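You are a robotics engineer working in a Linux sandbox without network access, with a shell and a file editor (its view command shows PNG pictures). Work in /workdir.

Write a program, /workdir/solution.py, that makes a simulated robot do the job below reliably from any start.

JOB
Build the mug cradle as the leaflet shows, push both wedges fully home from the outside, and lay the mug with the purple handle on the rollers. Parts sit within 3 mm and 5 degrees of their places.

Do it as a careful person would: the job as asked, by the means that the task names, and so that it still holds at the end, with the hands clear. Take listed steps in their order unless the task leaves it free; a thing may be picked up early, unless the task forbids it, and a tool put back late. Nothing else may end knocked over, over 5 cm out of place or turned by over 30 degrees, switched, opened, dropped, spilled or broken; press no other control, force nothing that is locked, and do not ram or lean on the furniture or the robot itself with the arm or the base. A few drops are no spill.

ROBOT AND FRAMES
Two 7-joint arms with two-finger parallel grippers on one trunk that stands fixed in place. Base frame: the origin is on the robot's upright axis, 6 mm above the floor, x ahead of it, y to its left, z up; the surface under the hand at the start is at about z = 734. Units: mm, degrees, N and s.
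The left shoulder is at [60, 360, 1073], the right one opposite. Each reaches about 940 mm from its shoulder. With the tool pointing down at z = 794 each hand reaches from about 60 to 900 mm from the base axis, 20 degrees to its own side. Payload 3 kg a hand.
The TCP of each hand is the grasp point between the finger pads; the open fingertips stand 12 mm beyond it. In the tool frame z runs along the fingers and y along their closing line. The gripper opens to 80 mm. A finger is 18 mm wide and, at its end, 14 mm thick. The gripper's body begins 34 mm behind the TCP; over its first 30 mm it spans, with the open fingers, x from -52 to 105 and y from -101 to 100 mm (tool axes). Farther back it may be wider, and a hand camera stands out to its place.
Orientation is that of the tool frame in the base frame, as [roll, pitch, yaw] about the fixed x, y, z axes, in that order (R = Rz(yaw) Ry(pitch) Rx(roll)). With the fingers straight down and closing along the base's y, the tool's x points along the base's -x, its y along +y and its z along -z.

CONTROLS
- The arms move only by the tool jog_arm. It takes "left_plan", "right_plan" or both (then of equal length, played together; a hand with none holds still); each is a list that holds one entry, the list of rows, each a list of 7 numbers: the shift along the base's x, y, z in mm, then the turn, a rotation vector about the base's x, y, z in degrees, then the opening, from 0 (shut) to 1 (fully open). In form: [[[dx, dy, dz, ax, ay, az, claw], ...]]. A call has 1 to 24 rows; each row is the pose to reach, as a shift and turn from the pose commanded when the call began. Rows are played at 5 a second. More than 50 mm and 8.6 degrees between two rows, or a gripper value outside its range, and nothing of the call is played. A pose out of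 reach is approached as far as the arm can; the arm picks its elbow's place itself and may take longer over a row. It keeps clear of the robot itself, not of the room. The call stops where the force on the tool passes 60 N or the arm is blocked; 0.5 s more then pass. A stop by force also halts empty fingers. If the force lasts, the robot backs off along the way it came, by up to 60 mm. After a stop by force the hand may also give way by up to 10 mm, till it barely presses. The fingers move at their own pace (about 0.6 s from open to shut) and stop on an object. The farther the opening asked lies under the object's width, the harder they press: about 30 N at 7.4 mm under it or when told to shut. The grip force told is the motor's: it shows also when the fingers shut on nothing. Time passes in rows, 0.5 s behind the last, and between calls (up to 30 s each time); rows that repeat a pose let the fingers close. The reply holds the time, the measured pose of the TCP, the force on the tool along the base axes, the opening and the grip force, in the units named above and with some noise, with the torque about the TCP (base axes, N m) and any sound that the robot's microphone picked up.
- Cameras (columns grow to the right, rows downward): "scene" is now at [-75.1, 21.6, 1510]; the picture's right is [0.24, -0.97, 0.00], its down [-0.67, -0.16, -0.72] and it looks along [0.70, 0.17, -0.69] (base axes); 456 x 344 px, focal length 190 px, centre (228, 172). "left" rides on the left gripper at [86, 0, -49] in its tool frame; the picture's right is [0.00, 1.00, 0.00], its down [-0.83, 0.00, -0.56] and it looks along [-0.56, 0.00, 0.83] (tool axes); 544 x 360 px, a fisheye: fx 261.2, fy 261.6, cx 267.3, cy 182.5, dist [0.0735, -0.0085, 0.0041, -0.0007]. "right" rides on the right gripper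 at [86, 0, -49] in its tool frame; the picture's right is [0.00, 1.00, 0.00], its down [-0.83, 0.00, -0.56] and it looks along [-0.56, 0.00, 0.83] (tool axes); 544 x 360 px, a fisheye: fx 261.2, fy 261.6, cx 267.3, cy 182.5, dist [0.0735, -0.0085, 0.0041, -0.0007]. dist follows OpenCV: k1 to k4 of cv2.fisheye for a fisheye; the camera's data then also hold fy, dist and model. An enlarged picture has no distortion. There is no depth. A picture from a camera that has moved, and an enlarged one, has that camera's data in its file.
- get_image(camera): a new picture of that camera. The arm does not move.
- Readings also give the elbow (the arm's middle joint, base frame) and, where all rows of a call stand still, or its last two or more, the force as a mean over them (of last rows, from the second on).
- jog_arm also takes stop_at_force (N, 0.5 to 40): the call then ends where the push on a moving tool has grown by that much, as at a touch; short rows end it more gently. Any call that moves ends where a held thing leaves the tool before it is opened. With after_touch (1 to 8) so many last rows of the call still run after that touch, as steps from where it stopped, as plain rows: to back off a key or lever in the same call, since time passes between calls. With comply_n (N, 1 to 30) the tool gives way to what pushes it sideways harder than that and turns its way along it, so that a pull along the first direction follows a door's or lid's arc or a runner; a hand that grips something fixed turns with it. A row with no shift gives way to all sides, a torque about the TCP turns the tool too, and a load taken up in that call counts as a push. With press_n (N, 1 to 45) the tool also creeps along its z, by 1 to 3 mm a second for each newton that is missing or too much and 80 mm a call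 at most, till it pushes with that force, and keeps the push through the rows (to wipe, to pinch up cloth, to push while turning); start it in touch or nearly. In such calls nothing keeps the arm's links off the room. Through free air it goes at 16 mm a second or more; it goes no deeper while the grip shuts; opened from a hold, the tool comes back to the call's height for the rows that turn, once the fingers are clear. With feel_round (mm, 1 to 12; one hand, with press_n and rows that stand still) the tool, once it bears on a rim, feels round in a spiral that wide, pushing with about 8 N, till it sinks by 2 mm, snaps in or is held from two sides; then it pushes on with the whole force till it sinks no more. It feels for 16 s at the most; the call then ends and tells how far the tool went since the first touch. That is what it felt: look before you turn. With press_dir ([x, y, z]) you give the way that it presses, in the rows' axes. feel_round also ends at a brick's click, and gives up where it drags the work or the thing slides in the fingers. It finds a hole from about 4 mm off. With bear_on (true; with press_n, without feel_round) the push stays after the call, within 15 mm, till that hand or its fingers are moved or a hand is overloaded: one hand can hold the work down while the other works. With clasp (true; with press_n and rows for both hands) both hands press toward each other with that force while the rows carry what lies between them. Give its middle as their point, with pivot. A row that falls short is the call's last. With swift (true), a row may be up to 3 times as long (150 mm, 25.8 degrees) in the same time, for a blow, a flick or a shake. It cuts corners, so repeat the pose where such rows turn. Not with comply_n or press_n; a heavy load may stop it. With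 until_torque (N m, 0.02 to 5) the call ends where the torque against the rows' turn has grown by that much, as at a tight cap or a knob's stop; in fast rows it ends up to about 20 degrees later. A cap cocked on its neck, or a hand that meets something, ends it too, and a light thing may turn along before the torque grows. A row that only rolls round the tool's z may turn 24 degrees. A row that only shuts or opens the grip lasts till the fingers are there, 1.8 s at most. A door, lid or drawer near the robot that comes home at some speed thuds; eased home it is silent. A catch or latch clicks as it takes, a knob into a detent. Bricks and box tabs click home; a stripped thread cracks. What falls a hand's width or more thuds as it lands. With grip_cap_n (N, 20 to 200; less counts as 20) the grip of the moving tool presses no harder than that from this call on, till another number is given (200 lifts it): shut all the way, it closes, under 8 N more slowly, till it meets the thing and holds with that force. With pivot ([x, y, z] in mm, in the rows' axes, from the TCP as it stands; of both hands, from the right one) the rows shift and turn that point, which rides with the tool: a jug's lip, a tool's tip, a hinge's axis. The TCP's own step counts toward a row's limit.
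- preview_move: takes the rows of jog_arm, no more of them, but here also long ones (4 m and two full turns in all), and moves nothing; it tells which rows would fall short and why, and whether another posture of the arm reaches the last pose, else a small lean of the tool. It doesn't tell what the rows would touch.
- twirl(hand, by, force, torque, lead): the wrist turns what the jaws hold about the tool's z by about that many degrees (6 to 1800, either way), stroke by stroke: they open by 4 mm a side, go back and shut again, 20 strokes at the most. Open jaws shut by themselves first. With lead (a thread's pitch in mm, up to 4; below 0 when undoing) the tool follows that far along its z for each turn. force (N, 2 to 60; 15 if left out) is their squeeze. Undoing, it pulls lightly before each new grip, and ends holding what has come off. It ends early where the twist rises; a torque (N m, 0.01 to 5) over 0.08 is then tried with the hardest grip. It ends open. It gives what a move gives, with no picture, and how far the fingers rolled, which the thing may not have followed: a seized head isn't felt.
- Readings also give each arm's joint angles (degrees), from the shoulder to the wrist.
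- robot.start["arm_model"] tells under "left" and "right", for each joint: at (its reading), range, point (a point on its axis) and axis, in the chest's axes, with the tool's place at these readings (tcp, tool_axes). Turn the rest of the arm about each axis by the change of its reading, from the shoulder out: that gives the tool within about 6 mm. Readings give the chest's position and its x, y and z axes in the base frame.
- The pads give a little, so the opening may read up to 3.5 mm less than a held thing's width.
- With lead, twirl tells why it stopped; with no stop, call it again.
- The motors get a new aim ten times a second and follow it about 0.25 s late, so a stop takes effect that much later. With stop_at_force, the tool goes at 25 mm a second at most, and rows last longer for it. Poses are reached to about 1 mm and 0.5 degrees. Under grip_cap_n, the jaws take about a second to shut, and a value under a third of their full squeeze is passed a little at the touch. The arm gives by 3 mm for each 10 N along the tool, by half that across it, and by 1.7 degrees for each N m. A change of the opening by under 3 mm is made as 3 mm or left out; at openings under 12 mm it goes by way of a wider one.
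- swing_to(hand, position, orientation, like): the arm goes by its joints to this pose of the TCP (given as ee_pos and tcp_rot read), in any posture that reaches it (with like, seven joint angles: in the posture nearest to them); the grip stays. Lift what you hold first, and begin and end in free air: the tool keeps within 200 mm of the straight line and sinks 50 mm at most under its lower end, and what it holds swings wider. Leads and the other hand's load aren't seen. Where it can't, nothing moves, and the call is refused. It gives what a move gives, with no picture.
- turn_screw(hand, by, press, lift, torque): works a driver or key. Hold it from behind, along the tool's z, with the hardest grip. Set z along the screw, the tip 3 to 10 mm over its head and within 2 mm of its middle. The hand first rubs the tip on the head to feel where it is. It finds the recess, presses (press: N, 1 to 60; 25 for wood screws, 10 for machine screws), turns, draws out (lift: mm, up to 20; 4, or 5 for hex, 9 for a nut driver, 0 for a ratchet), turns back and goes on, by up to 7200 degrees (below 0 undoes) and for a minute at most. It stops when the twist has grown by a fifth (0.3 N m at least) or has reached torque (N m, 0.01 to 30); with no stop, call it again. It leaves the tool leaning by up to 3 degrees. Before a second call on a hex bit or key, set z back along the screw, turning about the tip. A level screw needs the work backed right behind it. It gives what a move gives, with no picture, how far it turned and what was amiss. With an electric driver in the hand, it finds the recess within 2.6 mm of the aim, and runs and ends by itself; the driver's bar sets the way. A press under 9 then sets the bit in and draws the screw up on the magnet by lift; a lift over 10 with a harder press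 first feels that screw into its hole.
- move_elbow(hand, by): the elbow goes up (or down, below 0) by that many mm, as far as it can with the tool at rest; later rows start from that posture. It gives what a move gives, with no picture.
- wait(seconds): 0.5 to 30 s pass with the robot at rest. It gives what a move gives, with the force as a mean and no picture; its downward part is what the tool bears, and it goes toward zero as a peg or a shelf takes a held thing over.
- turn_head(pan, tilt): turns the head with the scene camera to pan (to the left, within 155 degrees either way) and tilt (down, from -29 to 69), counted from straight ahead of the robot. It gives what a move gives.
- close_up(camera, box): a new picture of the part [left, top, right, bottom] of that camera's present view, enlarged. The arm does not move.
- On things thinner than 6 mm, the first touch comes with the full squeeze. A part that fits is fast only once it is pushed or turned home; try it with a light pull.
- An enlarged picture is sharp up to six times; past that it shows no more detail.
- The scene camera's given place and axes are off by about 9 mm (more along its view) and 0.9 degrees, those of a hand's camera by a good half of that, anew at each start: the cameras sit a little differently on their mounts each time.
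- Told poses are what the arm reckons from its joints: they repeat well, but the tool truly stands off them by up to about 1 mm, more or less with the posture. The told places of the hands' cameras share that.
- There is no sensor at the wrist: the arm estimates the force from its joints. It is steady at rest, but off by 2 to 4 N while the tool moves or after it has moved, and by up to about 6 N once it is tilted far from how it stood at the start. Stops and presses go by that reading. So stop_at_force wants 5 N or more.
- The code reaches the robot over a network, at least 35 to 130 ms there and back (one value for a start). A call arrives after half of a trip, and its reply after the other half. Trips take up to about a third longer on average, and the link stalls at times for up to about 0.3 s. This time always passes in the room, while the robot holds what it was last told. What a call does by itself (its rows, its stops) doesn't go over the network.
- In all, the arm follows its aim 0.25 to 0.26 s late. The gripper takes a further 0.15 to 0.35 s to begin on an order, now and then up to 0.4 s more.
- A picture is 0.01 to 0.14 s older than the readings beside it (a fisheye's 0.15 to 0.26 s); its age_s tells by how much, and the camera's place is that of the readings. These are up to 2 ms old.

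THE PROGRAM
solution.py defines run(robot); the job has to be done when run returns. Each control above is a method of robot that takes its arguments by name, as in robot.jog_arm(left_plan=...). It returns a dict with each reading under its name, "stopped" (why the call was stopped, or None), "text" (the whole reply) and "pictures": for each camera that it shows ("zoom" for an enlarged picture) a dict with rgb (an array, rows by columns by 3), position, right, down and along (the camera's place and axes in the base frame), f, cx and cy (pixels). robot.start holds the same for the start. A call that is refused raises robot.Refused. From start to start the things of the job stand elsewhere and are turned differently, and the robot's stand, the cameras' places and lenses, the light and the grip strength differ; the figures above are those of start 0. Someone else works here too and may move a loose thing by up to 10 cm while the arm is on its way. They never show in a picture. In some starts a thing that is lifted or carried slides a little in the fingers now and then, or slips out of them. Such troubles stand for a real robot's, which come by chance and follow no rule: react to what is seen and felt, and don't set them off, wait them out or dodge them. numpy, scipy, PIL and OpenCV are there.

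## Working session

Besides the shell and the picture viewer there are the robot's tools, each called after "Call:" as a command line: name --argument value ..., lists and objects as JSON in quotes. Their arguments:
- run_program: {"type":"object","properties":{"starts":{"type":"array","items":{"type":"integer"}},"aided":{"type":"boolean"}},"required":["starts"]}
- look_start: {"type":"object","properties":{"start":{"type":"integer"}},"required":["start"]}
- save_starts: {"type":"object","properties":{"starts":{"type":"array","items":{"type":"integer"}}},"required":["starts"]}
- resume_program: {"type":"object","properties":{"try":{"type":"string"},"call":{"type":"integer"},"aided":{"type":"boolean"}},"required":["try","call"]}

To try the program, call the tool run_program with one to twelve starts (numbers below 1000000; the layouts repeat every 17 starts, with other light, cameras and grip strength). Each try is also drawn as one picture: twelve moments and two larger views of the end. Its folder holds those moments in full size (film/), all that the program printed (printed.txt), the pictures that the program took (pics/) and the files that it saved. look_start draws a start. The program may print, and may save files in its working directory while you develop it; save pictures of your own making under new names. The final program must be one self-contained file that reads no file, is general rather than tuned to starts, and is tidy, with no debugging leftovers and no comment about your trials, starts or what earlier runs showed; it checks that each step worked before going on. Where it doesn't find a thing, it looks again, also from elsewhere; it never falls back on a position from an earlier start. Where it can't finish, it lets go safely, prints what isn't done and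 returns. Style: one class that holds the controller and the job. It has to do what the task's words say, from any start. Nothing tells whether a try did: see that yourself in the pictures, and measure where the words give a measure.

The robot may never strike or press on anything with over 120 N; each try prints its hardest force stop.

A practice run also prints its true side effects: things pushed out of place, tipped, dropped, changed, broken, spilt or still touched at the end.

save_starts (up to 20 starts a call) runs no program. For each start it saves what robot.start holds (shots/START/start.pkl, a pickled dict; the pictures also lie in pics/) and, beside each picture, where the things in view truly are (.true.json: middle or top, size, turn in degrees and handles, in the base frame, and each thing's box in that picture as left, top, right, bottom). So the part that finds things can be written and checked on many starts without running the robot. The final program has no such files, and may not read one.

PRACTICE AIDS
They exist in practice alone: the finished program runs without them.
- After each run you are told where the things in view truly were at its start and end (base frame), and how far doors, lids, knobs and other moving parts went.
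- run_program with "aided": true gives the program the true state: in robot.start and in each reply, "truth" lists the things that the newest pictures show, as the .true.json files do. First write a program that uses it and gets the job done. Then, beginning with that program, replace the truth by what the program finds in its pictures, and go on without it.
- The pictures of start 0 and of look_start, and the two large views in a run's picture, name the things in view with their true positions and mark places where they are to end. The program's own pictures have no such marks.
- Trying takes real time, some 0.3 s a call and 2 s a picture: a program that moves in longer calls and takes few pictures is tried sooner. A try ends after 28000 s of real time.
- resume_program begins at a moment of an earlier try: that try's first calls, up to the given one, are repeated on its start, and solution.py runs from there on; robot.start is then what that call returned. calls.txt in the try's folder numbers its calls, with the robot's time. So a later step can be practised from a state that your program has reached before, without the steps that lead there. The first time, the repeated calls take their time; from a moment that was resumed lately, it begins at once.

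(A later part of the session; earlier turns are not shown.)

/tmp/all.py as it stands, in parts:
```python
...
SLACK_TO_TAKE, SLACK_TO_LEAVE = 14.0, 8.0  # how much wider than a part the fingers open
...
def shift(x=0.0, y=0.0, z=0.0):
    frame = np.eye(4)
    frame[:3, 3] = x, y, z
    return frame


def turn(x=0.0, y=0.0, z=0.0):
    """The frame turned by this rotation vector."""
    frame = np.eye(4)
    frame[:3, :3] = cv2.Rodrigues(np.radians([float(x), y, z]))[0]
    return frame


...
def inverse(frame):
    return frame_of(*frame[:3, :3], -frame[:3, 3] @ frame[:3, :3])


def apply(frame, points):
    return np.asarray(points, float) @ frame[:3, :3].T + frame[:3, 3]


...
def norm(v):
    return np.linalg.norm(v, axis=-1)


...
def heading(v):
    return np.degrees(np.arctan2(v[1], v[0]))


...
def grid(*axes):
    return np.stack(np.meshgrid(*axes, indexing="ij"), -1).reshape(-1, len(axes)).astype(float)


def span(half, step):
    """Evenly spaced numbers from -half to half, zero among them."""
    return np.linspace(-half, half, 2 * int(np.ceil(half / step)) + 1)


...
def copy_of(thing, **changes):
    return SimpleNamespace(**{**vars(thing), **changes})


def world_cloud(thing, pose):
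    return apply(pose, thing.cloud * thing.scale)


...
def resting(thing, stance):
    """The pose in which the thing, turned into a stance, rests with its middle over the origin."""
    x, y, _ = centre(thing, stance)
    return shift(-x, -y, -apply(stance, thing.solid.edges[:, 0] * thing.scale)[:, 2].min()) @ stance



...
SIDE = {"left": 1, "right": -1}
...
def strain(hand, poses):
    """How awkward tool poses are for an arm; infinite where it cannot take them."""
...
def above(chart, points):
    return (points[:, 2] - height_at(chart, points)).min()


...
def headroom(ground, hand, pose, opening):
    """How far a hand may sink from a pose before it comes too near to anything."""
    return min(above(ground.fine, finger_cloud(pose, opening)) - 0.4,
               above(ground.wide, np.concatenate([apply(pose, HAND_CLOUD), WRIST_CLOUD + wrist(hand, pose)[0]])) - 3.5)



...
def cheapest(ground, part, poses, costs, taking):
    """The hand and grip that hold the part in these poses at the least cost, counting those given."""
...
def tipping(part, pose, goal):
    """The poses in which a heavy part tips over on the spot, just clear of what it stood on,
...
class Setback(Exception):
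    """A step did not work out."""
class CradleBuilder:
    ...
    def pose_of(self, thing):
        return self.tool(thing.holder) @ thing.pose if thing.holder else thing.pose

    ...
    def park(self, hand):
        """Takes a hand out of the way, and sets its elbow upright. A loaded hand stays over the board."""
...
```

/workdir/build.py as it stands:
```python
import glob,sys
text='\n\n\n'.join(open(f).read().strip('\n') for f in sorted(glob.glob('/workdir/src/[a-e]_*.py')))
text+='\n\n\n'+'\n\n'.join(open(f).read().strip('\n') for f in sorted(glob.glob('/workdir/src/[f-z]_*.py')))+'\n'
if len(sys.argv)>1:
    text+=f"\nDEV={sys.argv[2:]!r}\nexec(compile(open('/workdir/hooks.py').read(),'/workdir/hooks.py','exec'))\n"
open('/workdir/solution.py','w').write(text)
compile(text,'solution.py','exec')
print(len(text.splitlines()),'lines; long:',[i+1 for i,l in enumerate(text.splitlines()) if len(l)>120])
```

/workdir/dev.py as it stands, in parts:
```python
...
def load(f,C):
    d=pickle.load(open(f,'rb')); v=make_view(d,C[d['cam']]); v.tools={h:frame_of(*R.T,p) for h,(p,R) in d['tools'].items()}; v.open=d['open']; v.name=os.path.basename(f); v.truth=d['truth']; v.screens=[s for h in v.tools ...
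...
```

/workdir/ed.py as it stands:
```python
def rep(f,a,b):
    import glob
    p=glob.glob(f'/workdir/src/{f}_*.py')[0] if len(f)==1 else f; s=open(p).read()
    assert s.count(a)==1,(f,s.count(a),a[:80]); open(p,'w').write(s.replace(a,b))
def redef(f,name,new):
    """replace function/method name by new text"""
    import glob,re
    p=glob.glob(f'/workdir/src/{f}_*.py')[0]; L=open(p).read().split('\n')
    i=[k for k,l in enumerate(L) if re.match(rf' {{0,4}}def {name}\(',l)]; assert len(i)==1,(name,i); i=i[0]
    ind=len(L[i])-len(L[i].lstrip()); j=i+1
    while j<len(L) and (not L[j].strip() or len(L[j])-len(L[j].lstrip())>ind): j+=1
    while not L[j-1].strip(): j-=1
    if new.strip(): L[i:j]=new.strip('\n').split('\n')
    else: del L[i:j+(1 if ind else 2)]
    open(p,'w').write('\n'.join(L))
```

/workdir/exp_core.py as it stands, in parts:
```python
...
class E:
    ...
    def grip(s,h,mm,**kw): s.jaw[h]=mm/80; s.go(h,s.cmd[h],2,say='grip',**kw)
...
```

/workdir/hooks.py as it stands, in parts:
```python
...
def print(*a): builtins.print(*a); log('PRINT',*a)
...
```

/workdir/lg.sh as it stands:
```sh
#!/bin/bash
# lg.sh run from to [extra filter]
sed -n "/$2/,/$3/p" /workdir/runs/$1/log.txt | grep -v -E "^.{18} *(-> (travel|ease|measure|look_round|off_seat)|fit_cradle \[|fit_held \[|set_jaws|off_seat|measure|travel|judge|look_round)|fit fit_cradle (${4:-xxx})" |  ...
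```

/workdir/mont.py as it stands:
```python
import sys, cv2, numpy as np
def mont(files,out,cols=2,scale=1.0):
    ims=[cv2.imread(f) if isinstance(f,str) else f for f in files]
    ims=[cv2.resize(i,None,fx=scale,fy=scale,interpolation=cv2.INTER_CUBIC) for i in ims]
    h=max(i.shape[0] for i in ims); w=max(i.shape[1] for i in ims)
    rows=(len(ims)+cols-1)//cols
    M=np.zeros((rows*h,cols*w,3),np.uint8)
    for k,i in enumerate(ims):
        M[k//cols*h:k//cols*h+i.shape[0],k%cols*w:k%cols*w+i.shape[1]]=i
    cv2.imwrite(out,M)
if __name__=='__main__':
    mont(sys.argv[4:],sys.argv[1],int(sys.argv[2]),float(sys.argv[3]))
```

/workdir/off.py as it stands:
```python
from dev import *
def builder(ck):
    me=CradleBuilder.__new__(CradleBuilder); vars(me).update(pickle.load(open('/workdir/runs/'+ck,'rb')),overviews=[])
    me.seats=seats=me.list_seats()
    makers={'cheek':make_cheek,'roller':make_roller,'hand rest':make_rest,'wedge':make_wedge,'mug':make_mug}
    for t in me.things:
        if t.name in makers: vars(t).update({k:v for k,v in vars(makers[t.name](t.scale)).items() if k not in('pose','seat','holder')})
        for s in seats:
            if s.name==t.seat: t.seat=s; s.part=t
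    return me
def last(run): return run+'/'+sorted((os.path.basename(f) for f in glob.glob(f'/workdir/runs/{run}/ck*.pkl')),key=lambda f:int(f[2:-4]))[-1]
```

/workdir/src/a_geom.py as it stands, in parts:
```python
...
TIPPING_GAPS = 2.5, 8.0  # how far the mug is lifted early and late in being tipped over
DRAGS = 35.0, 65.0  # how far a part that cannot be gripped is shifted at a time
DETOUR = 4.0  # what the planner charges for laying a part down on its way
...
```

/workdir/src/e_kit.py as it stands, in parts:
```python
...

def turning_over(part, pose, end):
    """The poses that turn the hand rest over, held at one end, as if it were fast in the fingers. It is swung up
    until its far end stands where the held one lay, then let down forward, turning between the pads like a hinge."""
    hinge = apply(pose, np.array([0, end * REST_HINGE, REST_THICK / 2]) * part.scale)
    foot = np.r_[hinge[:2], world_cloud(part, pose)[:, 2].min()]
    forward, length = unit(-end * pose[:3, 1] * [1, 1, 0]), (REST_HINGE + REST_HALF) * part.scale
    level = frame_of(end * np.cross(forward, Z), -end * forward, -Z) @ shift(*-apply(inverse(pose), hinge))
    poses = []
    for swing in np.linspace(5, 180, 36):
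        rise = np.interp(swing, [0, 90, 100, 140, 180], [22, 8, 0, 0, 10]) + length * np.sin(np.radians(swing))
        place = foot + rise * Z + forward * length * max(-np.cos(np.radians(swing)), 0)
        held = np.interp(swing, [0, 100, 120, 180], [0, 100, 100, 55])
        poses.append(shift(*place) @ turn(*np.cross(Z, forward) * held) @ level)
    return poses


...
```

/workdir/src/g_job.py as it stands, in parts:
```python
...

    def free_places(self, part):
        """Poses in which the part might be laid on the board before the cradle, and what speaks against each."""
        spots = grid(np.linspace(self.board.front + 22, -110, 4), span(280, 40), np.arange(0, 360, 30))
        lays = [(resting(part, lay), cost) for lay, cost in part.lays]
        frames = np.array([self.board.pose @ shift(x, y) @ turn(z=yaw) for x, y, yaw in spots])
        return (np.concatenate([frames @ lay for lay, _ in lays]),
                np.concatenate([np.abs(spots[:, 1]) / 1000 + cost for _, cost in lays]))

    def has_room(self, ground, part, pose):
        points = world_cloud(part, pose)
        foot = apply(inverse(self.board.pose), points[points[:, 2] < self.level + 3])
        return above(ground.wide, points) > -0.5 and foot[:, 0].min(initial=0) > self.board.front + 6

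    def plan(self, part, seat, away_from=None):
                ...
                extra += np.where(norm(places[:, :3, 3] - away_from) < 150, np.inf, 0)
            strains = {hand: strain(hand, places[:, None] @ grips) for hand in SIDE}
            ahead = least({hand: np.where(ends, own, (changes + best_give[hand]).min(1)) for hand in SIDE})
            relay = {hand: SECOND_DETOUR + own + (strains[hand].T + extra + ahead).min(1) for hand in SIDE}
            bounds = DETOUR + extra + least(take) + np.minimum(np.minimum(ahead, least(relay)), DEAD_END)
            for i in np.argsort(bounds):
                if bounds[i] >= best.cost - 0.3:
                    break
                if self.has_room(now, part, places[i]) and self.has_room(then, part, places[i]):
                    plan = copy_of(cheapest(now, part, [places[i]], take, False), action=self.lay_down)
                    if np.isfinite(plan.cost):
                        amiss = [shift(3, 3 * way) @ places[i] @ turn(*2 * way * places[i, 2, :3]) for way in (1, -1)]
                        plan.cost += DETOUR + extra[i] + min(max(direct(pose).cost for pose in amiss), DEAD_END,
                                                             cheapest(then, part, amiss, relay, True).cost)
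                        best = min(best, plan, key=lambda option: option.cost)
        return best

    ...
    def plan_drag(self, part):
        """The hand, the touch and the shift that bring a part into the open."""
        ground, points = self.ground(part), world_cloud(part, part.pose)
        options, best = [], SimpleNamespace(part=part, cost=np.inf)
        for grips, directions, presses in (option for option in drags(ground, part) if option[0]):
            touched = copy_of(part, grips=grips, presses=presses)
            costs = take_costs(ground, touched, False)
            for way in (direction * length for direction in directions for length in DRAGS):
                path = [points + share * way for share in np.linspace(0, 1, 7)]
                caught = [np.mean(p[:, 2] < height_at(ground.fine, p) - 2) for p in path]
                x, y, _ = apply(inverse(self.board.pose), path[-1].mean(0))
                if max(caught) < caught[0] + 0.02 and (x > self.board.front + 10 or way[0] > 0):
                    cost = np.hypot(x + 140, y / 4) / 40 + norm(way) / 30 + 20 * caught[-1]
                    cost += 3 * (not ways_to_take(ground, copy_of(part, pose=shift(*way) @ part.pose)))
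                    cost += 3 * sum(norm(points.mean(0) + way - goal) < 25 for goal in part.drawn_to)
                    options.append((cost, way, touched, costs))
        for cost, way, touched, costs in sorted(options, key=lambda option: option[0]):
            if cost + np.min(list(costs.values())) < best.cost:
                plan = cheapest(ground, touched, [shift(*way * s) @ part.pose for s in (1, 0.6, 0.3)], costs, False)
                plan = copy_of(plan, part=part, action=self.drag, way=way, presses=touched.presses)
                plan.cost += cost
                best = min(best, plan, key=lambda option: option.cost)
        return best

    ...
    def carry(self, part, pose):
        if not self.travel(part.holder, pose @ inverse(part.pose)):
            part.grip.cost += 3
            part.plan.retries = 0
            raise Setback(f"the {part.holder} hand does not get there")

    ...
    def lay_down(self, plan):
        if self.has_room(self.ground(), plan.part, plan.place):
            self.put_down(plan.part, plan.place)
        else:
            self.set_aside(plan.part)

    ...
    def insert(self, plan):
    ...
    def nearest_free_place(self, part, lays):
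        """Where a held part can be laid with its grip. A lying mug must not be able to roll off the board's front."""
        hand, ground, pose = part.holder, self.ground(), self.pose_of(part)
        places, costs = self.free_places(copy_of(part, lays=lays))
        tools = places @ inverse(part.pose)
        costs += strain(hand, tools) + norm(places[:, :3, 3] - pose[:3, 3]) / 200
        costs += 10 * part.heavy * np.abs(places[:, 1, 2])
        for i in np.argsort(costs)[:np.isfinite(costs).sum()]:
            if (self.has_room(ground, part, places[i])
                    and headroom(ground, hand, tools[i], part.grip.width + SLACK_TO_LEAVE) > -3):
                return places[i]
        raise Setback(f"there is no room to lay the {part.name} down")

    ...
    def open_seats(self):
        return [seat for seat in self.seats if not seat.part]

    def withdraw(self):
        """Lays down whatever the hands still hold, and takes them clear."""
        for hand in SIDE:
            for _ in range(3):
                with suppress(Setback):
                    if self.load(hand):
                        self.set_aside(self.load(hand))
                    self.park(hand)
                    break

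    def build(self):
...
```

```bash
cd /workdir && W=230 ./lg.sh 039_start315 "TEST DROP roller" "xxxxx" "base|cheek|roller|hand|wedge" | grep -v -E "holds|best_of|face |play" | head -70
```

```text
135 ! TEST DROP roller <[817.2 -21. 886.4] x47 z[-0.23, 0.01, 0.97]>
136 ! {'heard': 'thud'}
137 lose roller
137 PRINT rear roller: the roller has slipped out of the fingers
137 survey
137 park right
144 -> survey True cpu 1.1
144 advance rear roller
144 find_missing roller
144 find roller
144 examine roller [817.6 6.5 781.4] 0
150 search 0.82 roller <[818.6 10.8 778.1] x3 z[0.01, -0.02, 1.0]> sup 0.97/188 |err [-0.4 0.8 0.1] yaw 4.0 tilt 38 cpu 2
150 -> examine True cpu 2.6
150 plan roller rear roller
150 -> plan plan(left,0,cost inf,place <[818.6 10.8 778.1] x3 z[0.01, 0.0, 1.0]>) cpu 0.8
150 plan_drag roller
150 -> plan_drag plan(left,6944,cost 9.3,place <[784.8 1.5 778.1] x3 z[0.01, 0.0, 1.0]>) cpu 1.5
150 drag plan(left,6944,cost 9.3,place <[784.8 1.5 778.1] x3 z[0.01, 0.0, 1.0]>)
153 ! {'stopped in row 8 (left hand)': 'the force on the tool changed by as much as was asked; the c'}
156 lose roller
156 lose roller
156 -> advance None cpu 5.4
156 advance rear roller
156 find_missing roller
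156 find roller
156 examine roller [812.8 -62. 762.7] 0
156 park left
165 search 0.79 roller <[812.3 -62.2 763.2] x4 z[0.01, 0.06, 1.0]> sup 0.93/274 |err [ 0.3 -0.2 0.2] yaw 4.0 tilt 0 cpu 3
165 -> examine True cpu 2.8
165 find roller
165 examine roller [818.6 10.8 781.4] 0
167 park right
173 search 0.62 roller <[785.2 1.8 780.6] x3 z[0.02, -0.01, 1.0]> sup 0.75/176 |err [-0.8 0.8 2.6] yaw 4.0 tilt 38 cpu 6
173 -> examine True cpu 6.2
173 -> find None cpu 6.2
173 -> find_missing None cpu 9.0
173 plan roller rear roller
173 -> plan plan(left,0,cost inf,place <[785.2 1.8 780.6] x3 z[0.02, 0.0, 1.0]>) cpu 0.8
173 plan_drag roller
173 -> plan_drag plan(right,16,cost 11.6,place <[850.1 5.7 780.6] x3 z[0.02, 0.0, 1.0]>) cpu 0.2
173 drag plan(right,16,cost 11.6,place <[850.1 5.7 780.6] x3 z[0.02, 0.0, 1.0]>)
179 lose hand rest
179 lose roller
179 lose roller
179 -> advance None cpu 10.6
179 advance rear roller
179 find_missing roller
179 find hand rest
179 examine hand rest [638.8 75.5 762.5] 0
185 search 0.78 hand rest <[638.5 75.5 747.5] x6 z[0.0, 0.0, 1.0]> sup 0.94/408 |err [ 0.5 0.5 -0.7] yaw -84.0 tilt 0 cpu 5
185 -> examine True cpu 4.9
185 -> find None cpu 4.9
185 find roller
185 examine roller [812.3 -62.2 762.7] 0
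192 search 0.75 roller <[812.7 -61.8 763. ] x4 z[-0.0, 0.1, 0.99]> sup 0.85/266 |err [0.7 0.2 0. ] yaw 4.0 tilt 0 cpu 3
192 -> examine True cpu 2.8
192 find roller
192 examine roller [785.2 1.8 781.4] 0
192 park right
200 search 0.73 roller <[846.1 4.6 778.3] x3 z[0.01, -0.04, 1.0]> sup 0.85/181 |err [1.1 0.6 0.3] yaw 4.0 tilt 38 cpu 12
200 -> examine True cpu 12.3
200 -> find None cpu 12.3
200 -> find_missing None cpu 20.0
200 plan roller rear roller
200 -> plan plan(left,0,cost inf,place <[846.1 4.6 778.3] x3 z[0.01, 0.0, 1.0]>) cpu 0.9
200 plan_drag roller
200 -> plan_drag plan(left,1184,cost 9.4,place <[880.7 -0.6 778.3] x3 z[0.01, 0.0, 1.0]>) cpu 1.5
200 drag plan(left,1184,cost 9.4,place <[880.7 -0.6 778.3] x3 z[0.01, 0.0, 1.0]>)
203 ! {'stopped in row 8 (left hand)': 'the force on the tool changed by as much as was asked; the c'}
206 lose roller
```

View /workdir/runs/039_start315/film.png

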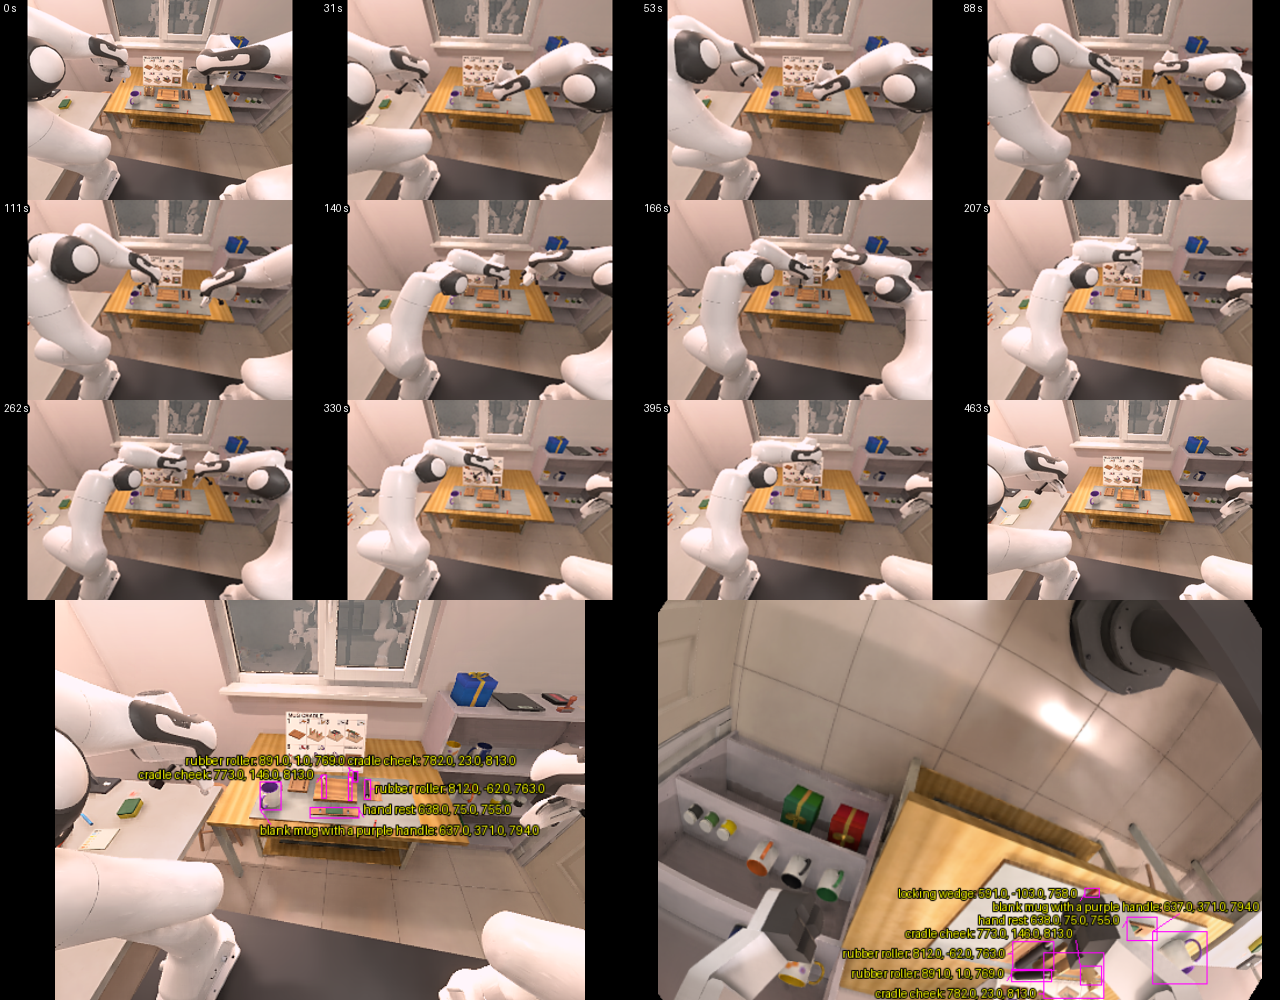

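```bash
cd /workdir && python3 - <<'E'
from ed import *
redef('g','free_places','''    def free_places(self, part):
        """Poses in which the part might be laid on the board before the cradle, and what speaks against each.
        The mug, once it lies on its side, should have no way to roll off the board's front."""
        spots = grid(np.linspace(self.board.front + 22, -110, 4), span(280, 40), np.arange(0, 360, 30))
        frames = np.array([shift(x, y) @ turn(z=yaw) for x, y, yaw in spots])
        places = np.concatenate([frames @ resting(part, lay) for lay, _ in part.lays])
        costs = np.repeat([cost for _, cost in part.lays], len(spots)) + np.abs(places[:, 1, 3]) / 1000
        run_out = MUG_RUN * part.heavy * np.hypot(places[:, 1, 2], places[:, 1, 0] * places[:, 2, 2])
        return self.board.pose @ places, costs + np.maximum(run_out + self.board.front - places[:, 0, 3], 0) / 8
''')
redef('g','has_room','''    def has_room(self, ground, part, poses):
        points = np.concatenate([world_cloud(part, pose) for pose in poses])
        foot = apply(inverse(self.board.pose), points[points[:, 2] < self.level + 3])
        return above(ground.wide, points) > -0.5 and foot[:, 0].min(initial=0) > self.board.front + 6
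''')
rep('g','''                if self.has_room(now, part, places[i]) and self.has_room(then, part, places[i]):
                    plan = copy_of(cheapest(now, part, [places[i]], take, False), action=self.lay_down)
''','''                poses = laying(part, part.pose, places[i])
                if self.has_room(now, part, poses) and self.has_room(then, part, poses[:1]):
                    plan = copy_of(cheapest(now, part, poses, take, False), action=self.lay_down)
''')
rep('g','if self.has_room(self.ground(), plan.part, plan.place):','if self.has_room(self.ground(), plan.part, [plan.place]):')
rep('g','''        """Where a held part can be laid with its grip. A lying mug must not be able to roll off the board's front."""
        hand, ground, pose = part.holder, self.ground(), self.pose_of(part)
        places, costs = self.free_places(copy_of(part, lays=lays))
        tools = places @ inverse(part.pose)
        costs += strain(hand, tools) + norm(places[:, :3, 3] - pose[:3, 3]) / 200
        costs += 10 * part.heavy * np.abs(places[:, 1, 2])
        for i in np.argsort(costs)[:np.isfinite(costs).sum()]:
            if (self.has_room(ground, part, places[i])
                    and headroom(ground, hand, tools[i], part.grip.width + SLACK_TO_LEAVE) > -3):
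                return places[i]
''','''        """Where a held part can be laid with its grip, away from where the hand has failed to get with it."""
        hand, ground, pose = part.holder, self.ground(), self.pose_of(part)
        places, costs = self.free_places(copy_of(part, lays=lays))
        costs += strain(hand, places @ inverse(part.pose)) + norm(places[:, :3, 3] - pose[:3, 3]) / 200
        costs += sum(10 * (norm(places[:, :2, 3] - missed) < 120) for missed in part.missed)
        for i in np.argsort(costs)[:np.isfinite(costs).sum()]:
            poses = laying(part, pose, places[i])
            tools = np.array(poses) @ inverse(part.pose)
            if (np.isfinite(strain(hand, tools)).all() and self.has_room(ground, part, poses)
                    and all(headroom(ground, hand, tool, part.grip.width + SLACK_TO_LEAVE) > -3 for tool in tools)):
                return places[i]
''')
rep('g','''            part.plan.retries = 0
            raise Setback(f"the {part.holder} hand does not get there")''','''            part.plan.retries, part.missed = 0, [*part.missed, pose[:2, 3]]
            raise Setback(f"the {part.holder} hand does not get there")''')
rep('g','''and (x > self.board.front + 10 or way[0] > 0):''','''and (x < 0 if way[0] > 0 else x > self.board.front + 10):''')
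rep('e','''def turning_over(''','''def laying(part, pose, place):
    """A place for a part that is now in `pose`, and the poses in which it is tipped there."""
    return [place, *tipping(part, place, pose)[3::3]]


def turning_over(''')
E
grep -n "drawn_to" src/*.py | head; grep -n "MUG_RADIUS" src/b_*.py | head -3; grep -n "has_room" src/*.py; grep -n "def make_thing" -A14 src/*.py
```

```text
src/b_shapes.py:94:        grain=3.0, least_score=0.6, heavy=False, regrips=[[False]], last_seen=None, drawn_to=[]), **traits)
src/g_job.py:140:                   if len(part.drawn_to) < 4 and not ways_to_take(self.ground(*loose, seat=last[part.name]), part)]
src/g_job.py:160:                    cost += 3 * sum(norm(points.mean(0) + way - goal) < 25 for goal in part.drawn_to)
src/g_job.py:372:        part.drawn_to = [*part.drawn_to, middle + plan.way]
10:MUG_RADIUS, MUG_HEIGHT = 40.1, 94.2
51:    r, h = MUG_RADIUS, MUG_HEIGHT
src/g_job.py:64:    def has_room(self, ground, part, poses):
src/g_job.py:114:                if self.has_room(now, part, poses) and self.has_room(then, part, poses[:1]):
src/g_job.py:312:        if self.has_room(self.ground(), plan.part, [plan.place]):
src/g_job.py:473:            if (np.isfinite(strain(hand, tools)).all() and self.has_room(ground, part, poses)
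src/b_shapes.py:84:def make_thing(name, shape, scale=1.0, solid=None, **traits):
src/b_shapes.py-85-    """A thing with what it takes to search for it; its pose is None as long as it is not found.
src/b_shapes.py-86-    `shape` is what the cameras look for, `solid` what the hands keep clear of."""
src/b_shapes.py-87-    corners = shape.edges[:, 0]
src/b_shapes.py-88-    middle = (corners.min(0) + corners.max(0)) / 2
src/b_shapes.py-89-    radius = norm(corners - middle).max()
src/b_shapes.py-90-    return copy_of(SimpleNamespace(
src/b_shapes.py-91-        name=name, shape=shape, solid=solid or shape, cloud=cloud(solid or shape, radius / 9), scale=scale,
src/b_shapes.py-92-        middle=middle, radius=radius, pose=None, anchor=None, holder=None, seat=None, leeway=np.full(6, 10.0),
src/b_shapes.py-93-        stances=[turn()], yaws=np.arange(0, 360, 6), spins=[0], colour=WOOD, colour_height=15, spread=45,
src/b_shapes.py-94-        grain=3.0, least_score=0.6, heavy=False, regrips=[[False]], last_seen=None, drawn_to=[]), **traits)
src/b_shapes.py-95-
src/b_shapes.py-96-
src/b_shapes.py-97-def copy_of(thing, **changes):
src/b_shapes.py-98-    return SimpleNamespace(**{**vars(thing), **changes})
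```

```bash
cd /workdir && python3 - <<'E'
from ed import *
rep('b','''        grain=3.0, least_score=0.6, heavy=False, regrips=[[False]], last_seen=None, drawn_to=[]), **traits)''','''        grain=3.0, least_score=0.6, heavy=False, regrips=[[False]], last_seen=None, drawn_to=[], missed=[]), **traits)''')
rep('a','''DRAGS = 35.0''','''MUG_RUN = 100.0  # how far a lying mug can roll before its handle stops it
DRAGS = 35.0''')
redef('g','withdraw','''    def withdraw(self):
        """Lays down whatever the hands still hold, at worst where they are, and takes them clear."""
        for hand, way in product(SIDE, (self.set_aside, self.set_aside, self.lower, self.let_go)):
            with suppress(Setback):
                if self.load(hand):
                    way(self.load(hand))
        for hand in SIDE:
            with suppress(Setback):
                self.park(hand)
''')
E
python3 build.py dev 039_start316/ck374.pkl; python3 lint.py; cat dev.py | head -20; cat > /tmp/p1.py <<'E'
import sys; sys.path.insert(0,'/workdir')
from off import *
for ck in ['039_start316/ck374.pkl','039_start319/ck333.pkl']+sys.argv[1:]:
    me=builder(ck); mug=[t for t in me.things if t.name=='mug'][0]
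    t=time.time(); p=me.plan(mug,me.seats[-1]); print(ck,p.hand,p.index,round(p.cost,1),p.action.__name__,p.place[:3,3],heading(p.place[:3,0]),me.board.front,me.base.pose[:3,3],time.time()-t)
E
python3 /tmp/p1.py
```

```text
1830 lines; long: []
UNDEF side top
UNDEF a top
unused: ['__init__']
import glob,pickle,os,sys,time
_t='\n'.join(open(f).read() for f in sorted(glob.glob('/workdir/src/[a-z]_*.py'))); open('/tmp/all.py','w').write(_t); exec(compile(_t,'/tmp/all.py','exec'))
from mont import mont
np.set_printoptions(precision=2,suppress=True,linewidth=160)
def cams(): return {n:SimpleNamespace(name=n,error=np.zeros(6),leeway=np.array([5,5,6,.6,.6,.6])*(2 if n=='scene' else 1),shake=np.array([.3,.3,.3,.03,.03,.03])) for n in('left','right','scene')}
def load(f,C):
    d=pickle.load(open(f,'rb')); v=make_view(d,C[d['cam']]); v.tools={h:frame_of(*R.T,p) for h,(p,R) in d['tools'].items()}; v.open=d['open']; v.name=os.path.basename(f); v.truth=d['truth']; v.screens=[s for h in v.tools for s in hand_screens(v.tools[h],v.open[h])]; return v
def thing(shape,pose,leeway=(10,10,10,5,5,5),holder=None,scale=1.): return make_thing('x',shape,scale,pose=pose,holder=holder,leeway=np.array(leeway,float))
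def draw(v,things,k=2,crop=False):
    im=cv2.resize(v.rgb.clip(0,255).astype(np.uint8)[:,:,::-1],None,fx=k,fy=k,interpolation=cv2.INTER_CUBIC); P=[]
    for t in things:
        m=match_edges(v,t,things,.5)
        if not m: continue
        g,tr,w=misfit(m)
        for p,gg,tt in zip((project(v,w)+.5)*k-.5,g,tr):
            cv2.circle(im,tuple(np.int32(np.round(p*16))),16,(0,255,0) if abs(gg)<1.3 and tt>.02 else (255,0,255),-1,cv2.LINE_AA,4); P.append(p)
    if crop and P:
        a=np.maximum(np.min(P,0)-30,0).astype(int); b=(np.max(P,0)+30).astype(int); im=im[a[1]:b[1],a[0]:b[0]]
    return im if v.camera.name=='scene' else im[::-1,::-1].copy()
039_start316/ck374.pkl right 53 16.5 lay_down [ 698.93 -273.68  759.23] 60.668791983201594 -199.0 [815.87  26.26 778.44] 0.7353122234344482
039_start319/ck333.pkl left 104 13.0 lay_down [712.32 413.05 752.5 ] -144.64327484853618 -194.0 [830.29 132.18 772.33] 0.6547393798828125
```

```bash
cd /workdir && cat > /tmp/p2.py <<'E'
import sys; sys.path.insert(0,'/workdir')
from off import *
seen={}
for d in sorted(glob.glob('/workdir/runs/0[23]*_start*'))[::-1]:
    r=os.path.basename(d); lay=int(r.split('start')[1])%17
    if lay in seen or not glob.glob(d+'/ck*.pkl'): continue
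    try: me=builder(last(r))
    except Exception as e: continue
    mug=[t for t in me.things if t.name=='mug'][0]
    if mug.pose is None or len(me.open_seats())!=1: continue
    seen[lay]=r
    t=time.time(); out=[]
    for n in range(4):
        p=me.plan(mug,me.seats[-1])
        if not np.isfinite(p.cost): out.append('inf'); break
        out.append(f"{p.hand} {p.cost:.1f} {p.action.__name__} {apply(inverse(me.board.pose),p.place[:3,3])[:2].round()} h{heading(p.place[:3,0]):.0f}")
        if p.action.__name__=='insert': break
        mug.pose=p.place
    print(lay,r,me.board.front,out,round(time.time()-t,1))
E
python3 /tmp/p2.py
```

```text
13 039_start319 -194.0 ['left 13.0 lay_down [-92. 291.] h-145', 'left 7.7 insert [-92. 291.] h-145'] 0.8
12 039_start318 -198.0 ['left 11.6 lay_down [-93. 210.] h-143', 'left 6.9 insert [-93. 210.] h-143'] 2.5
11 039_start317 -197.0 ['left 8.5 lay_down [-136. -130.] h154', 'right 4.2 insert [-136. -130.] h154'] 1.3
8 039_start314 -192.0 ['left 8.5 lay_down [-112. -171.] h149', 'right 3.9 insert [-112. -171.] h149'] 1.6
7 038_start313 -201.0 ['left 9.3 lay_down [-138. -170.] h144', 'right 4.2 insert [-138. -170.] h144'] 2.5
6 038_start312 -200.0 ['left 6.3 insert [-112.  297.] h123'] 0.1
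5 038_start311 -199.0 ['left 8.1 lay_down [-137. -130.] h151', 'right 3.8 insert [-137. -130.] h151'] 1.9
2 038_start308 -197.0 ['left 8.5 lay_down [-135. -131.] h148', 'right 3.8 insert [-135. -131.] h148'] 1.6
1 038_start307 -199.0 ['left 6.4 insert [-66. 308.] h65'] 0.1
0 038_start306 -199.0 ['left 8.4 lay_down [-137. -130.] h154', 'right 4.2 insert [-137. -130.] h154'] 2.1
15 036_start304 -196.0 ['left 8.6 lay_down [-136. -130.] h148', 'right 3.7 insert [-136. -130.] h148'] 0.9
14 036_start303 -199.0 ['left 8.2 lay_down [-137. -130.] h150', 'right 3.7 insert [-137. -130.] h150'] 1.5
4 033_start208 -199.0 ['left 11.2 lay_down [-92. 251.] h-144', 'left 6.8 insert [-92. 251.] h-144'] 1.2
3 033_start207 -208.0 ['left 8.8 lay_down [-143. -130.] h147', 'right 3.7 insert [-143. -130.] h147'] 2.1
9 031_start9 -208.0 ['left 8.8 insert [-103.  289.] h165'] 0.2
10 026_start10 -199.0 ['left 12.6 lay_down [-99. 222.] h121', 'left 7.7 insert [-99. 222.] h121'] 3.7
```

```bash
cd /workdir && mv drops.txt drops.two && python3 build.py dev 039_start316/ck374.pkl && python3 lint.py
```

```text
1830 lines; long: []
UNDEF side top
UNDEF a top
unused: ['__init__']
```

Call:
resume_program --try "039_start316" --call 374 --aided true

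```text
start 316: the program ran to its end; ended at 874 s after 121 calls; force stops 0; side effects: none; picture: runs/040_start316/film.png
truly, at the start (base frame, mm): cradle cheek middle [830.0, 249.0, 824.0], turned -89.0 degrees; rubber roller middle [878.0, -127.0, 775.0], turned -172.0 degrees; locking wedge middle [601.0, 221.0, 763.0], turned -37.0 degrees; cradle cheek middle [831.0, 190.0, 824.0], turned -89.0 degrees; rubber roller middle [840.0, -182.0, 774.0], turned 1.0 degrees; locking wedge middle [597.0, 88.0, 757.0], turned -99.0 degrees; hand rest middle [680.0, 26.0, 766.0], turned -87.0 degrees; blank mug with a purple handle middle [846.0, 378.0, 806.0], turned 68.0 degrees; roller rest middle [840.0, -155.0, 762.0], turned -89.0 degrees
truly, at the end (base frame, mm): cradle cheek middle [813.0, 90.0, 826.0], turned -89.0 degrees; rubber roller middle [801.0, 28.0, 796.0], turned -89.0 degrees; locking wedge middle [759.0, -37.0, 879.0], turned -89.0 degrees; cradle cheek middle [815.0, -36.0, 826.0], turned -89.0 degrees; rubber roller middle [857.0, 27.0, 796.0], turned 91.0 degrees; locking wedge middle [758.0, 89.0, 879.0], turned 91.0 degrees; hand rest middle [759.0, 27.0, 867.0], turned -89.0 degrees; blank mug with a purple handle middle [829.0, 27.0, 861.0], turned -6.0 degrees
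mug: the mug is no longer where it was
The cradle is built and the mug lies on it.
clock 873.4 calls 495 real 625
```

```bash
cd /workdir && W=200 ./lg.sh 040_start316 "mount mug" "xxxxx" "base|cheek|roller|hand|wedge" | grep -v -E "holds|best_of|face |play" | head -90
```

```text
375 mount mug
375 advance mug
375 find_missing mug
375 plan mug mug
375 -> plan plan(right,53,cost 16.5,place <[ 698.9 -273.7 759.2] x61 z[-0.0, 0.0, 1.0]>) cpu 0.8
375 take right mug ns
375 park left
379 recheck right mug
380 fit recheck mug <[666.1 -41. 799.4] x33 z[0.55, -0.84, -0.0]> sup 0.95/254 |err [ 0.4 -1.1 -0. ] yaw -147.0 tilt 90 d [-0.4 -0.1 0.8 -0. 0. 0.1] 
383 lay_down plan(right,53,cost 16.5,place <[ 698.9 -273.7 759.2] x61 z[-0.0, 0.0, 1.0]>)
383 put_down mug <[ 698.9 -273.7 759.2] x61 z[-0.0, 0.0, 1.0]>
383 carry mug <[ 677.5 -216.3 832.8] x20 z[0.35, -0.94, -0.0]>
387 watch_held mug [right]
388 held 1 err [-0.3 -0.4 0.3] yaw -119.0 tilt 0 d [-1.4 1. -1. 0. 0.5 1. ] from grip [-1.4 1. -1. 0. 0.5 1. ]
388 lower mug
389 let_go mug
391 lose mug
391 advance mug
391 find_missing mug
391 find mug
391 examine mug [ 707.7 -255.8 829.5] 0
397 search 0.81 mug <[ 697.4 -275.7 759. ] x62 z[0.01, 0.0, 1.0]> sup 0.96/423 |err [-0.3 -1. 0.5] yaw -118.0 tilt 0 cpu 6
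397 -> examine True cpu 6.2
397 -> find None cpu 6.2
397 -> find_missing None cpu 6.2
397 plan mug mug
397 -> plan plan(right,184,cost 6.9,place <[ 697.4 -275.7 759.3] x62 z[0.01, 0.0, 1.0]>) cpu 0.2
397 take right mug ns
397 park left
399 recheck right mug
400 fit recheck mug <[ 698.3 -275.8 756.6] x61 z[0.01, 0.01, 1.0]> sup 0.10/23 |err [ 26.9 -52. -2. ] yaw -118.0 tilt 0 d [ 0.3 -0.9 -2.6 0.1 0.3 -0.2] 
400 lose mug
400 PRINT mug: the mug is no longer where it was
400 survey
400 park right
411 -> survey True cpu 2.1
411 advance mug
411 find_missing mug
411 find mug
411 examine mug [ 707.7 -257. 829.5] 0
417 search 0.82 mug <[ 665.6 -230.8 759.2] x63 z[0.01, 0.0, 1.0]> sup 0.97/442 |err [-0.7 -0.9 0.7] yaw -117.0 tilt 0 cpu 6
417 -> examine True cpu 6.0
417 -> find None cpu 6.0
417 -> find_missing None cpu 6.0
417 plan mug mug
417 -> plan plan(right,91,cost 9.6,place <[ 719.9 -273.4 759.2] x121 z[-0.0, 0.0, 1.0]>) cpu 1.0
417 take right mug ns
417 park left
420 recheck right mug
421 fit recheck mug <[ 666.1 -230.6 759.2] x64 z[0.0, 0.0, 1.0]> sup 0.99/214 |err [-0.7 -0.6 0.7] yaw -117.0 tilt 0 d [ 0.4 -0.3 -0.1 -0.3 -0.1 0.5] 
424 lay_down plan(right,91,cost 9.6,place <[ 719.9 -273.4 759.2] x121 z[-0.0, 0.0, 1.0]>)
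424 put_down mug <[ 719.9 -273.4 759.2] x121 z[-0.0, 0.0, 1.0]>
424 carry mug <[ 719.9 -273.4 784.2] x121 z[-0.0, 0.0, 1.0]>
426 watch_held mug [right]
427 held 1 err [-0.1 -1.1 -0. ] yaw -58.0 tilt 1 d [-1.3 -1.2 -1.4 -0.5 0.3 2. ] from grip [-1.3 -1.2 -1.4 -0.5 0.3 2. ]
427 lower mug
428 let_go mug
430 lose mug
430 -> advance None cpu 7.4
430 advance mug
430 find_missing mug
430 find mug
430 examine mug [ 710.1 -256.5 829.5] 0
436 search 0.82 mug <[ 721.9 -273.9 759. ] x122 z[0.0, 0.0, 1.0]> sup 0.96/462 |err [ 0. -0.8 0.6] yaw -58.0 tilt 0 cpu 6
436 -> examine True cpu 6.2
436 -> find None cpu 6.2
436 -> find_missing None cpu 6.2
436 plan mug mug
436 -> plan plan(right,192,cost 5.2,place <[ 721.9 -273.9 759.2] x122 z[0.0, 0.0, 1.0]>) cpu 0.2
436 take right mug ns
436 park left
438 recheck right mug
439 fit recheck mug <[ 721.7 -273. 758.7] x121 z[0.0, -0.0, 1.0]> sup 0.96/257 |err [-0.1 -0.3 0.4] yaw -58.0 tilt 0 d [ 0.9 -0.3 -0.5 -0.2 -0.3 -0.2] 
442 insert plan(right,192,cost 5.2,place <[ 721.9 -273.9 759.2] x122 z[0.0, 0.0, 1.0]>)
443 approach mug mug <[0. 0. 0.] x0 z[0.0, 0.0, 1.0]>
443 carry mug <[827.6 73.5 888.3] x0 z[0.02, -1.0, 0.0]>
448 watch_held mug {'left': 1, 'right': -1}
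450 held 2 err [-0.4 -1.3 0.4] yaw -130.0 tilt 90 d [ 0.5 1.3 -0.9 0.5 0.1 -0.5] from grip [ 0.5 1.3 -0.9 0.5 0.1 -0.5]
450 carry mug <[828.5 73.9 872.3] x0 z[0.01, -1.0, 0.0]>
455 held 2 err [-0. -1.2 0.2] yaw -79.0 tilt 90 d [-0.2 -0.1 0.5 -0.1 -0.1 -0.1] from grip [ 0.3 1.1 -0.5 0.4 -0. -0.6]
455 fit_cradle mug <[828.1 73.3 871.7] x3 z[0.02, -1.0, 0.0]> sup 0.92/281 |err [ 0. -1.3 -0.3] yaw -79.0 tilt 90 d [-0.4 -0. 0.1 0.1 -0.1 -0. ] 
455 enter mug mug <[0. 0. 0.] x0 z[0.0, 0.0, 1.0]>
455 ease mug <[828.6 73.5 856.3] x0 z[0.01, -1.0, 0.0]>
458 held 2 err [ 0.2 -1.4 0.4] yaw -43.0 tilt 89 d [ 0.7 -0. -0.1 -0.2 0. 0.1] from grip [ 0.6 1.1 -0.5 0.3 -0.1 -0.6]
458 fit_cradle mug <[828.9 73.1 856.9] x-177 z[0.01, -1.0, -0.0]> sup 0.92/281 |err [ 0.1 -1.5 -0.1] yaw -43.0 tilt 89 d [-0.5 0.2 0.1 0.1 -0.1 -0. ] 
458 ease mug <[828.2 73.6 853.8] x0 z[0.02, -1.0, 0.0]>
459 ease mug <[828.3 73.6 839.7] x0 z[0.02, -1.0, 0.0]>
462 held 2 err [ 0.4 -1.3 0.6] yaw -39.0 tilt 90 d [-0.1 -0.5 0.4 0. 0. 0.2] from grip [ 0. 0.8 0.1 0.4 -0.1 -0.4]
462 fit_cradle mug <[828.8 73.3 840.5] x-176 z[0.01, -1.0, -0.0]> sup 0.94/255 |err [ 0.3 -1.3 0.5] yaw -39.0 tilt 90 d [-0.1 0.1 0. -0.1 -0. -0. ] 
462 -> enter True cpu 2.2
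```

```bash
cd /workdir && python3 build.py dev && python3 lint.py
```

```text
1830 lines; long: []
UNDEF side top
UNDEF a top
unused: ['__init__']
```

Call:
run_program --starts '[320,321,322,323,324,325,326,327,328,329,330,331]' --aided true

```text
start 320: the simulator could not run this start; take another

start 321: the simulator could not run this start; take another

start 322: the program ran to its end; ended at 611 s after 364 calls; force stops 0; side effects: none; picture: runs/041_start322/film.png
truly, at the start (base frame, mm): cradle cheek middle [846.0, 231.0, 819.0], turned -91.0 degrees; rubber roller middle [842.0, -158.0, 771.0], turned -1.0 degrees; locking wedge middle [729.0, 158.0, 766.0], turned 97.0 degrees; cradle cheek middle [844.0, 174.0, 819.0], turned -91.0 degrees; rubber roller middle [841.0, -218.0, 771.0], turned -1.0 degrees; locking wedge middle [814.0, -257.0, 766.0], turned -36.0 degrees; hand rest middle [685.0, 6.0, 763.0], turned -89.0 degrees; blank mug with a purple handle middle [706.0, 318.0, 801.0], turned -103.0 degrees; roller rest middle [842.0, -188.0, 759.0], turned -91.0 degrees; cradle parts board middle [787.0, 4.0, 750.0], turned -91.0 degrees
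truly, at the end (base frame, mm): cradle cheek middle [823.0, 64.0, 821.0], turned -91.0 degrees; rubber roller middle [863.0, 3.0, 792.0], turned 89.0 degrees; locking wedge middle [769.0, 65.0, 872.0], turned 89.0 degrees; cradle cheek middle [820.0, -58.0, 821.0], turned -91.0 degrees; rubber roller middle [809.0, 3.0, 792.0], turned 89.0 degrees; locking wedge middle [766.0, -57.0, 872.0], turned -91.0 degrees; hand rest middle [768.0, 4.0, 860.0], turned -91.0 degrees; blank mug with a purple handle middle [836.0, 3.0, 854.0], turned -6.0 degrees
The cradle is built and the mug lies on it.
clock 610.8 calls 364 real 1290

start 323: the simulator could not run this start; take another

start 324: the simulator could not run this start; take another

start 325: the simulator could not run this start; take another

start 326: the simulator could not run this start; take another

start 327: the program ran to its end; ended at 771 s after 439 calls; force stops 0; side effects: none; picture: runs/041_start327/film.png
truly, at the start (base frame, mm): cradle cheek middle [765.0, 345.0, 813.0], turned -83.0 degrees; rubber roller middle [814.0, -32.0, 763.0], turned 7.0 degrees; locking wedge middle [689.0, 375.0, 757.0], turned 67.0 degrees; cradle cheek middle [772.0, 286.0, 813.0], turned -83.0 degrees; rubber roller middle [820.0, -84.0, 763.0], turned 7.0 degrees; locking wedge middle [581.0, -75.0, 739.0], turned 119.0 degrees; hand rest middle [640.0, 106.0, 754.0], turned -81.0 degrees; blank mug with a purple handle middle [848.0, 488.0, 795.0], turned 127.0 degrees; cradle parts board middle [739.0, 117.0, 741.0], turned -83.0 degrees; cradle base middle [775.0, 122.0, 757.0], turned -83.0 degrees; roller rest middle [817.0, -58.0, 750.0], turned -83.0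 degrees; slotted block middle [784.0, 317.0, 755.0], turned -83.0 degrees
truly, at the end (base frame, mm): cradle cheek middle [770.0, 185.0, 815.0], turned -81.0 degrees; rubber roller middle [824.0, 127.0, 784.0], turned 99.0 degrees; locking wedge middle [736.0, 51.0, 868.0], turned -81.0 degrees; cradle cheek middle [791.0, 59.0, 815.0], turned -81.0 degrees; rubber roller middle [768.0, 118.0, 784.0], turned 100.0 degrees; locking wedge middle [715.0, 176.0, 868.0], turned 99.0 degrees; hand rest middle [725.0, 113.0, 856.0], turned -80.0 degrees; blank mug with a purple handle middle [796.0, 125.0, 850.0], turned -57.0 degrees
hand rest: the left hand does not get there
The cradle is built and the mug lies on it.
clock 770.8 calls 439 real 1497

start 328: the simulator could not run this start; take another

start 329: the program ran to its end; ended at 652 s after 384 calls; force stops 0; side effects: none; picture: runs/041_start329/film.png
truly, at the start (base frame, mm): cradle cheek middle [818.0, 291.0, 805.0], turned -89.0 degrees; rubber roller middle [827.0, -88.0, 758.0], turned 1.0 degrees; locking wedge middle [629.0, 216.0, 752.0], turned 77.0 degrees; cradle cheek middle [818.0, 234.0, 805.0], turned -89.0 degrees; rubber roller middle [827.0, -143.0, 758.0], turned 1.0 degrees; locking wedge middle [663.0, -112.0, 752.0], turned -63.0 degrees; hand rest middle [667.0, 67.0, 749.0], turned -87.0 degrees; blank mug with a purple handle middle [679.0, 381.0, 788.0], turned -57.0 degrees; slotted block middle [833.0, 263.0, 750.0], turned -89.0 degrees; cradle parts board middle [768.0, 68.0, 736.0], turned -89.0 degrees; cradle base middle [804.0, 68.0, 751.0], turned -89.0 degrees
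truly, at the end (base frame, mm): cradle cheek middle [801.0, 130.0, 807.0], turned -89.0 degrees; rubber roller middle [843.0, 69.0, 778.0], turned 91.0 degrees; locking wedge middle [746.0, 129.0, 859.0], turned 91.0 degrees; cradle cheek middle [802.0, 7.0, 807.0], turned -89.0 degrees; rubber roller middle [789.0, 67.0, 778.0], turned 91.0 degrees; locking wedge middle [748.0, 6.0, 859.0], turned -89.0 degrees; hand rest middle [748.0, 68.0, 847.0], turned -89.0 degrees; blank mug with a purple handle middle [816.0, 69.0, 842.0], turned 144.0 degrees
The cradle is built and the mug lies on it.
clock 651.9 calls 384 real 1329

start 330: the simulator could not run this start; take another

start 331: the simulator could not run this start; take another
```

```bash
cd /workdir; free -m; nproc; df -h /workdir /tmp | cat; du -sh runs; ls -d runs/041*; for d in runs/041*; do echo $d $(ls $d | tr '\n' ' ' | cut -c1-150); tail -1 $d/log.txt 2>/dev/null| cut -c1-120; done; cat /sys/fs/cgroup/memory.max /sys/fs/cgroup/memory.events 2>/dev/null
```

```text
               total        used        free      shared  buff/cache   available
Mem:            3984         349        3134          13         746        3635
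Swap:              0           0           0
2
Filesystem      Size  Used Avail Use% Mounted on
/dev/vda        252G   16G   66G  20% /
/dev/vda        252G   16G   66G  20% /
15G	runs
runs/041_start320
runs/041_start321
runs/041_start322
runs/041_start323
runs/041_start324
runs/041_start325
runs/041_start326
runs/041_start327
runs/041_start328
runs/041_start329
runs/041_start330
runs/041_start331
runs/041_start320 log.txt ov pics printed.txt solution.py
  31   43.3    55       fit best_of slotted block <[777.5 229.6 746.7] x0 z[-0.0, -0.0, 1.0]> sup 0.88/488 |err [-0.6  0
runs/041_start321 log.txt pics printed.txt solution.py
   8    2.2   614      -> centre_camera [[ns,ns],[pad,pad]] cpu 41.3
runs/041_start322 calls.txt ck146.pkl ck179.pkl ck210.pkl ck241.pkl ck278.pkl ck319.pkl ck71.pkl ck98.pkl film film.png log.txt ov pics printed.txt solution.py
 364  610.8  1290  TRUTH [{'name': 'cradle cheek', 'centre': [823.0, 64.0, 821.0], 'size': [9.0, 136.0, 119.0], 'yaw': -
runs/041_start323 log.txt ov pics printed.txt solution.py
  31   40.9    56       fit best_of slotted block <[773.3 274.3 746.8] x4 z[-0.0, 0.0, 1.0]> sup 0.90/517 |err [ 0.3 -0.
runs/041_start324 log.txt pics printed.txt solution.py
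   8    2.6     8      -> centre_camera [[ns,ns],[pad,pad]] cpu 0.4
runs/041_start325 log.txt pics printed.txt solution.py
  14   18.8    32        -> travel True cpu 0.0
runs/041_start326 log.txt pics printed.txt solution.py
  21   27.9    33        -> travel True cpu 0.0
runs/041_start327 calls.txt ck106.pkl ck134.pkl ck189.pkl ck220.pkl ck278.pkl ck322.pkl ck377.pkl ck69.pkl film film.png log.txt ov pics printed.txt solution.py
 439  770.8  1497  TRUTH [{'name': 'cradle cheek', 'centre': [770.0, 185.0, 815.0], 'size': [9.0, 142.0, 124.0], 'yaw': 
runs/041_start328 log.txt ov pics printed.txt solution.py
  34   47.2   666     find mug
runs/041_start329 calls.txt ck124.pkl ck178.pkl ck209.pkl ck240.pkl ck275.pkl ck340.pkl ck69.pkl ck96.pkl film film.png log.txt ov pics printed.txt solution.py
 384  651.9  1329  TRUTH [{'name': 'cradle cheek', 'centre': [801.0, 130.0, 807.0], 'size': [9.0, 137.0, 120.0], 'yaw': 
runs/041_start330 log.txt ov pics printed.txt solution.py
  33   47.8    57       fit best_of slotted block <[859.  187.7 743.2] x-6 z[-0.0, 0.0, 1.0]> sup 0.93/528 |err [-1.  -0
runs/041_start331 log.txt pics printed.txt solution.py
  16   18.8   638      face left [[756.  -32.  773.2]] 25 38 330
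```

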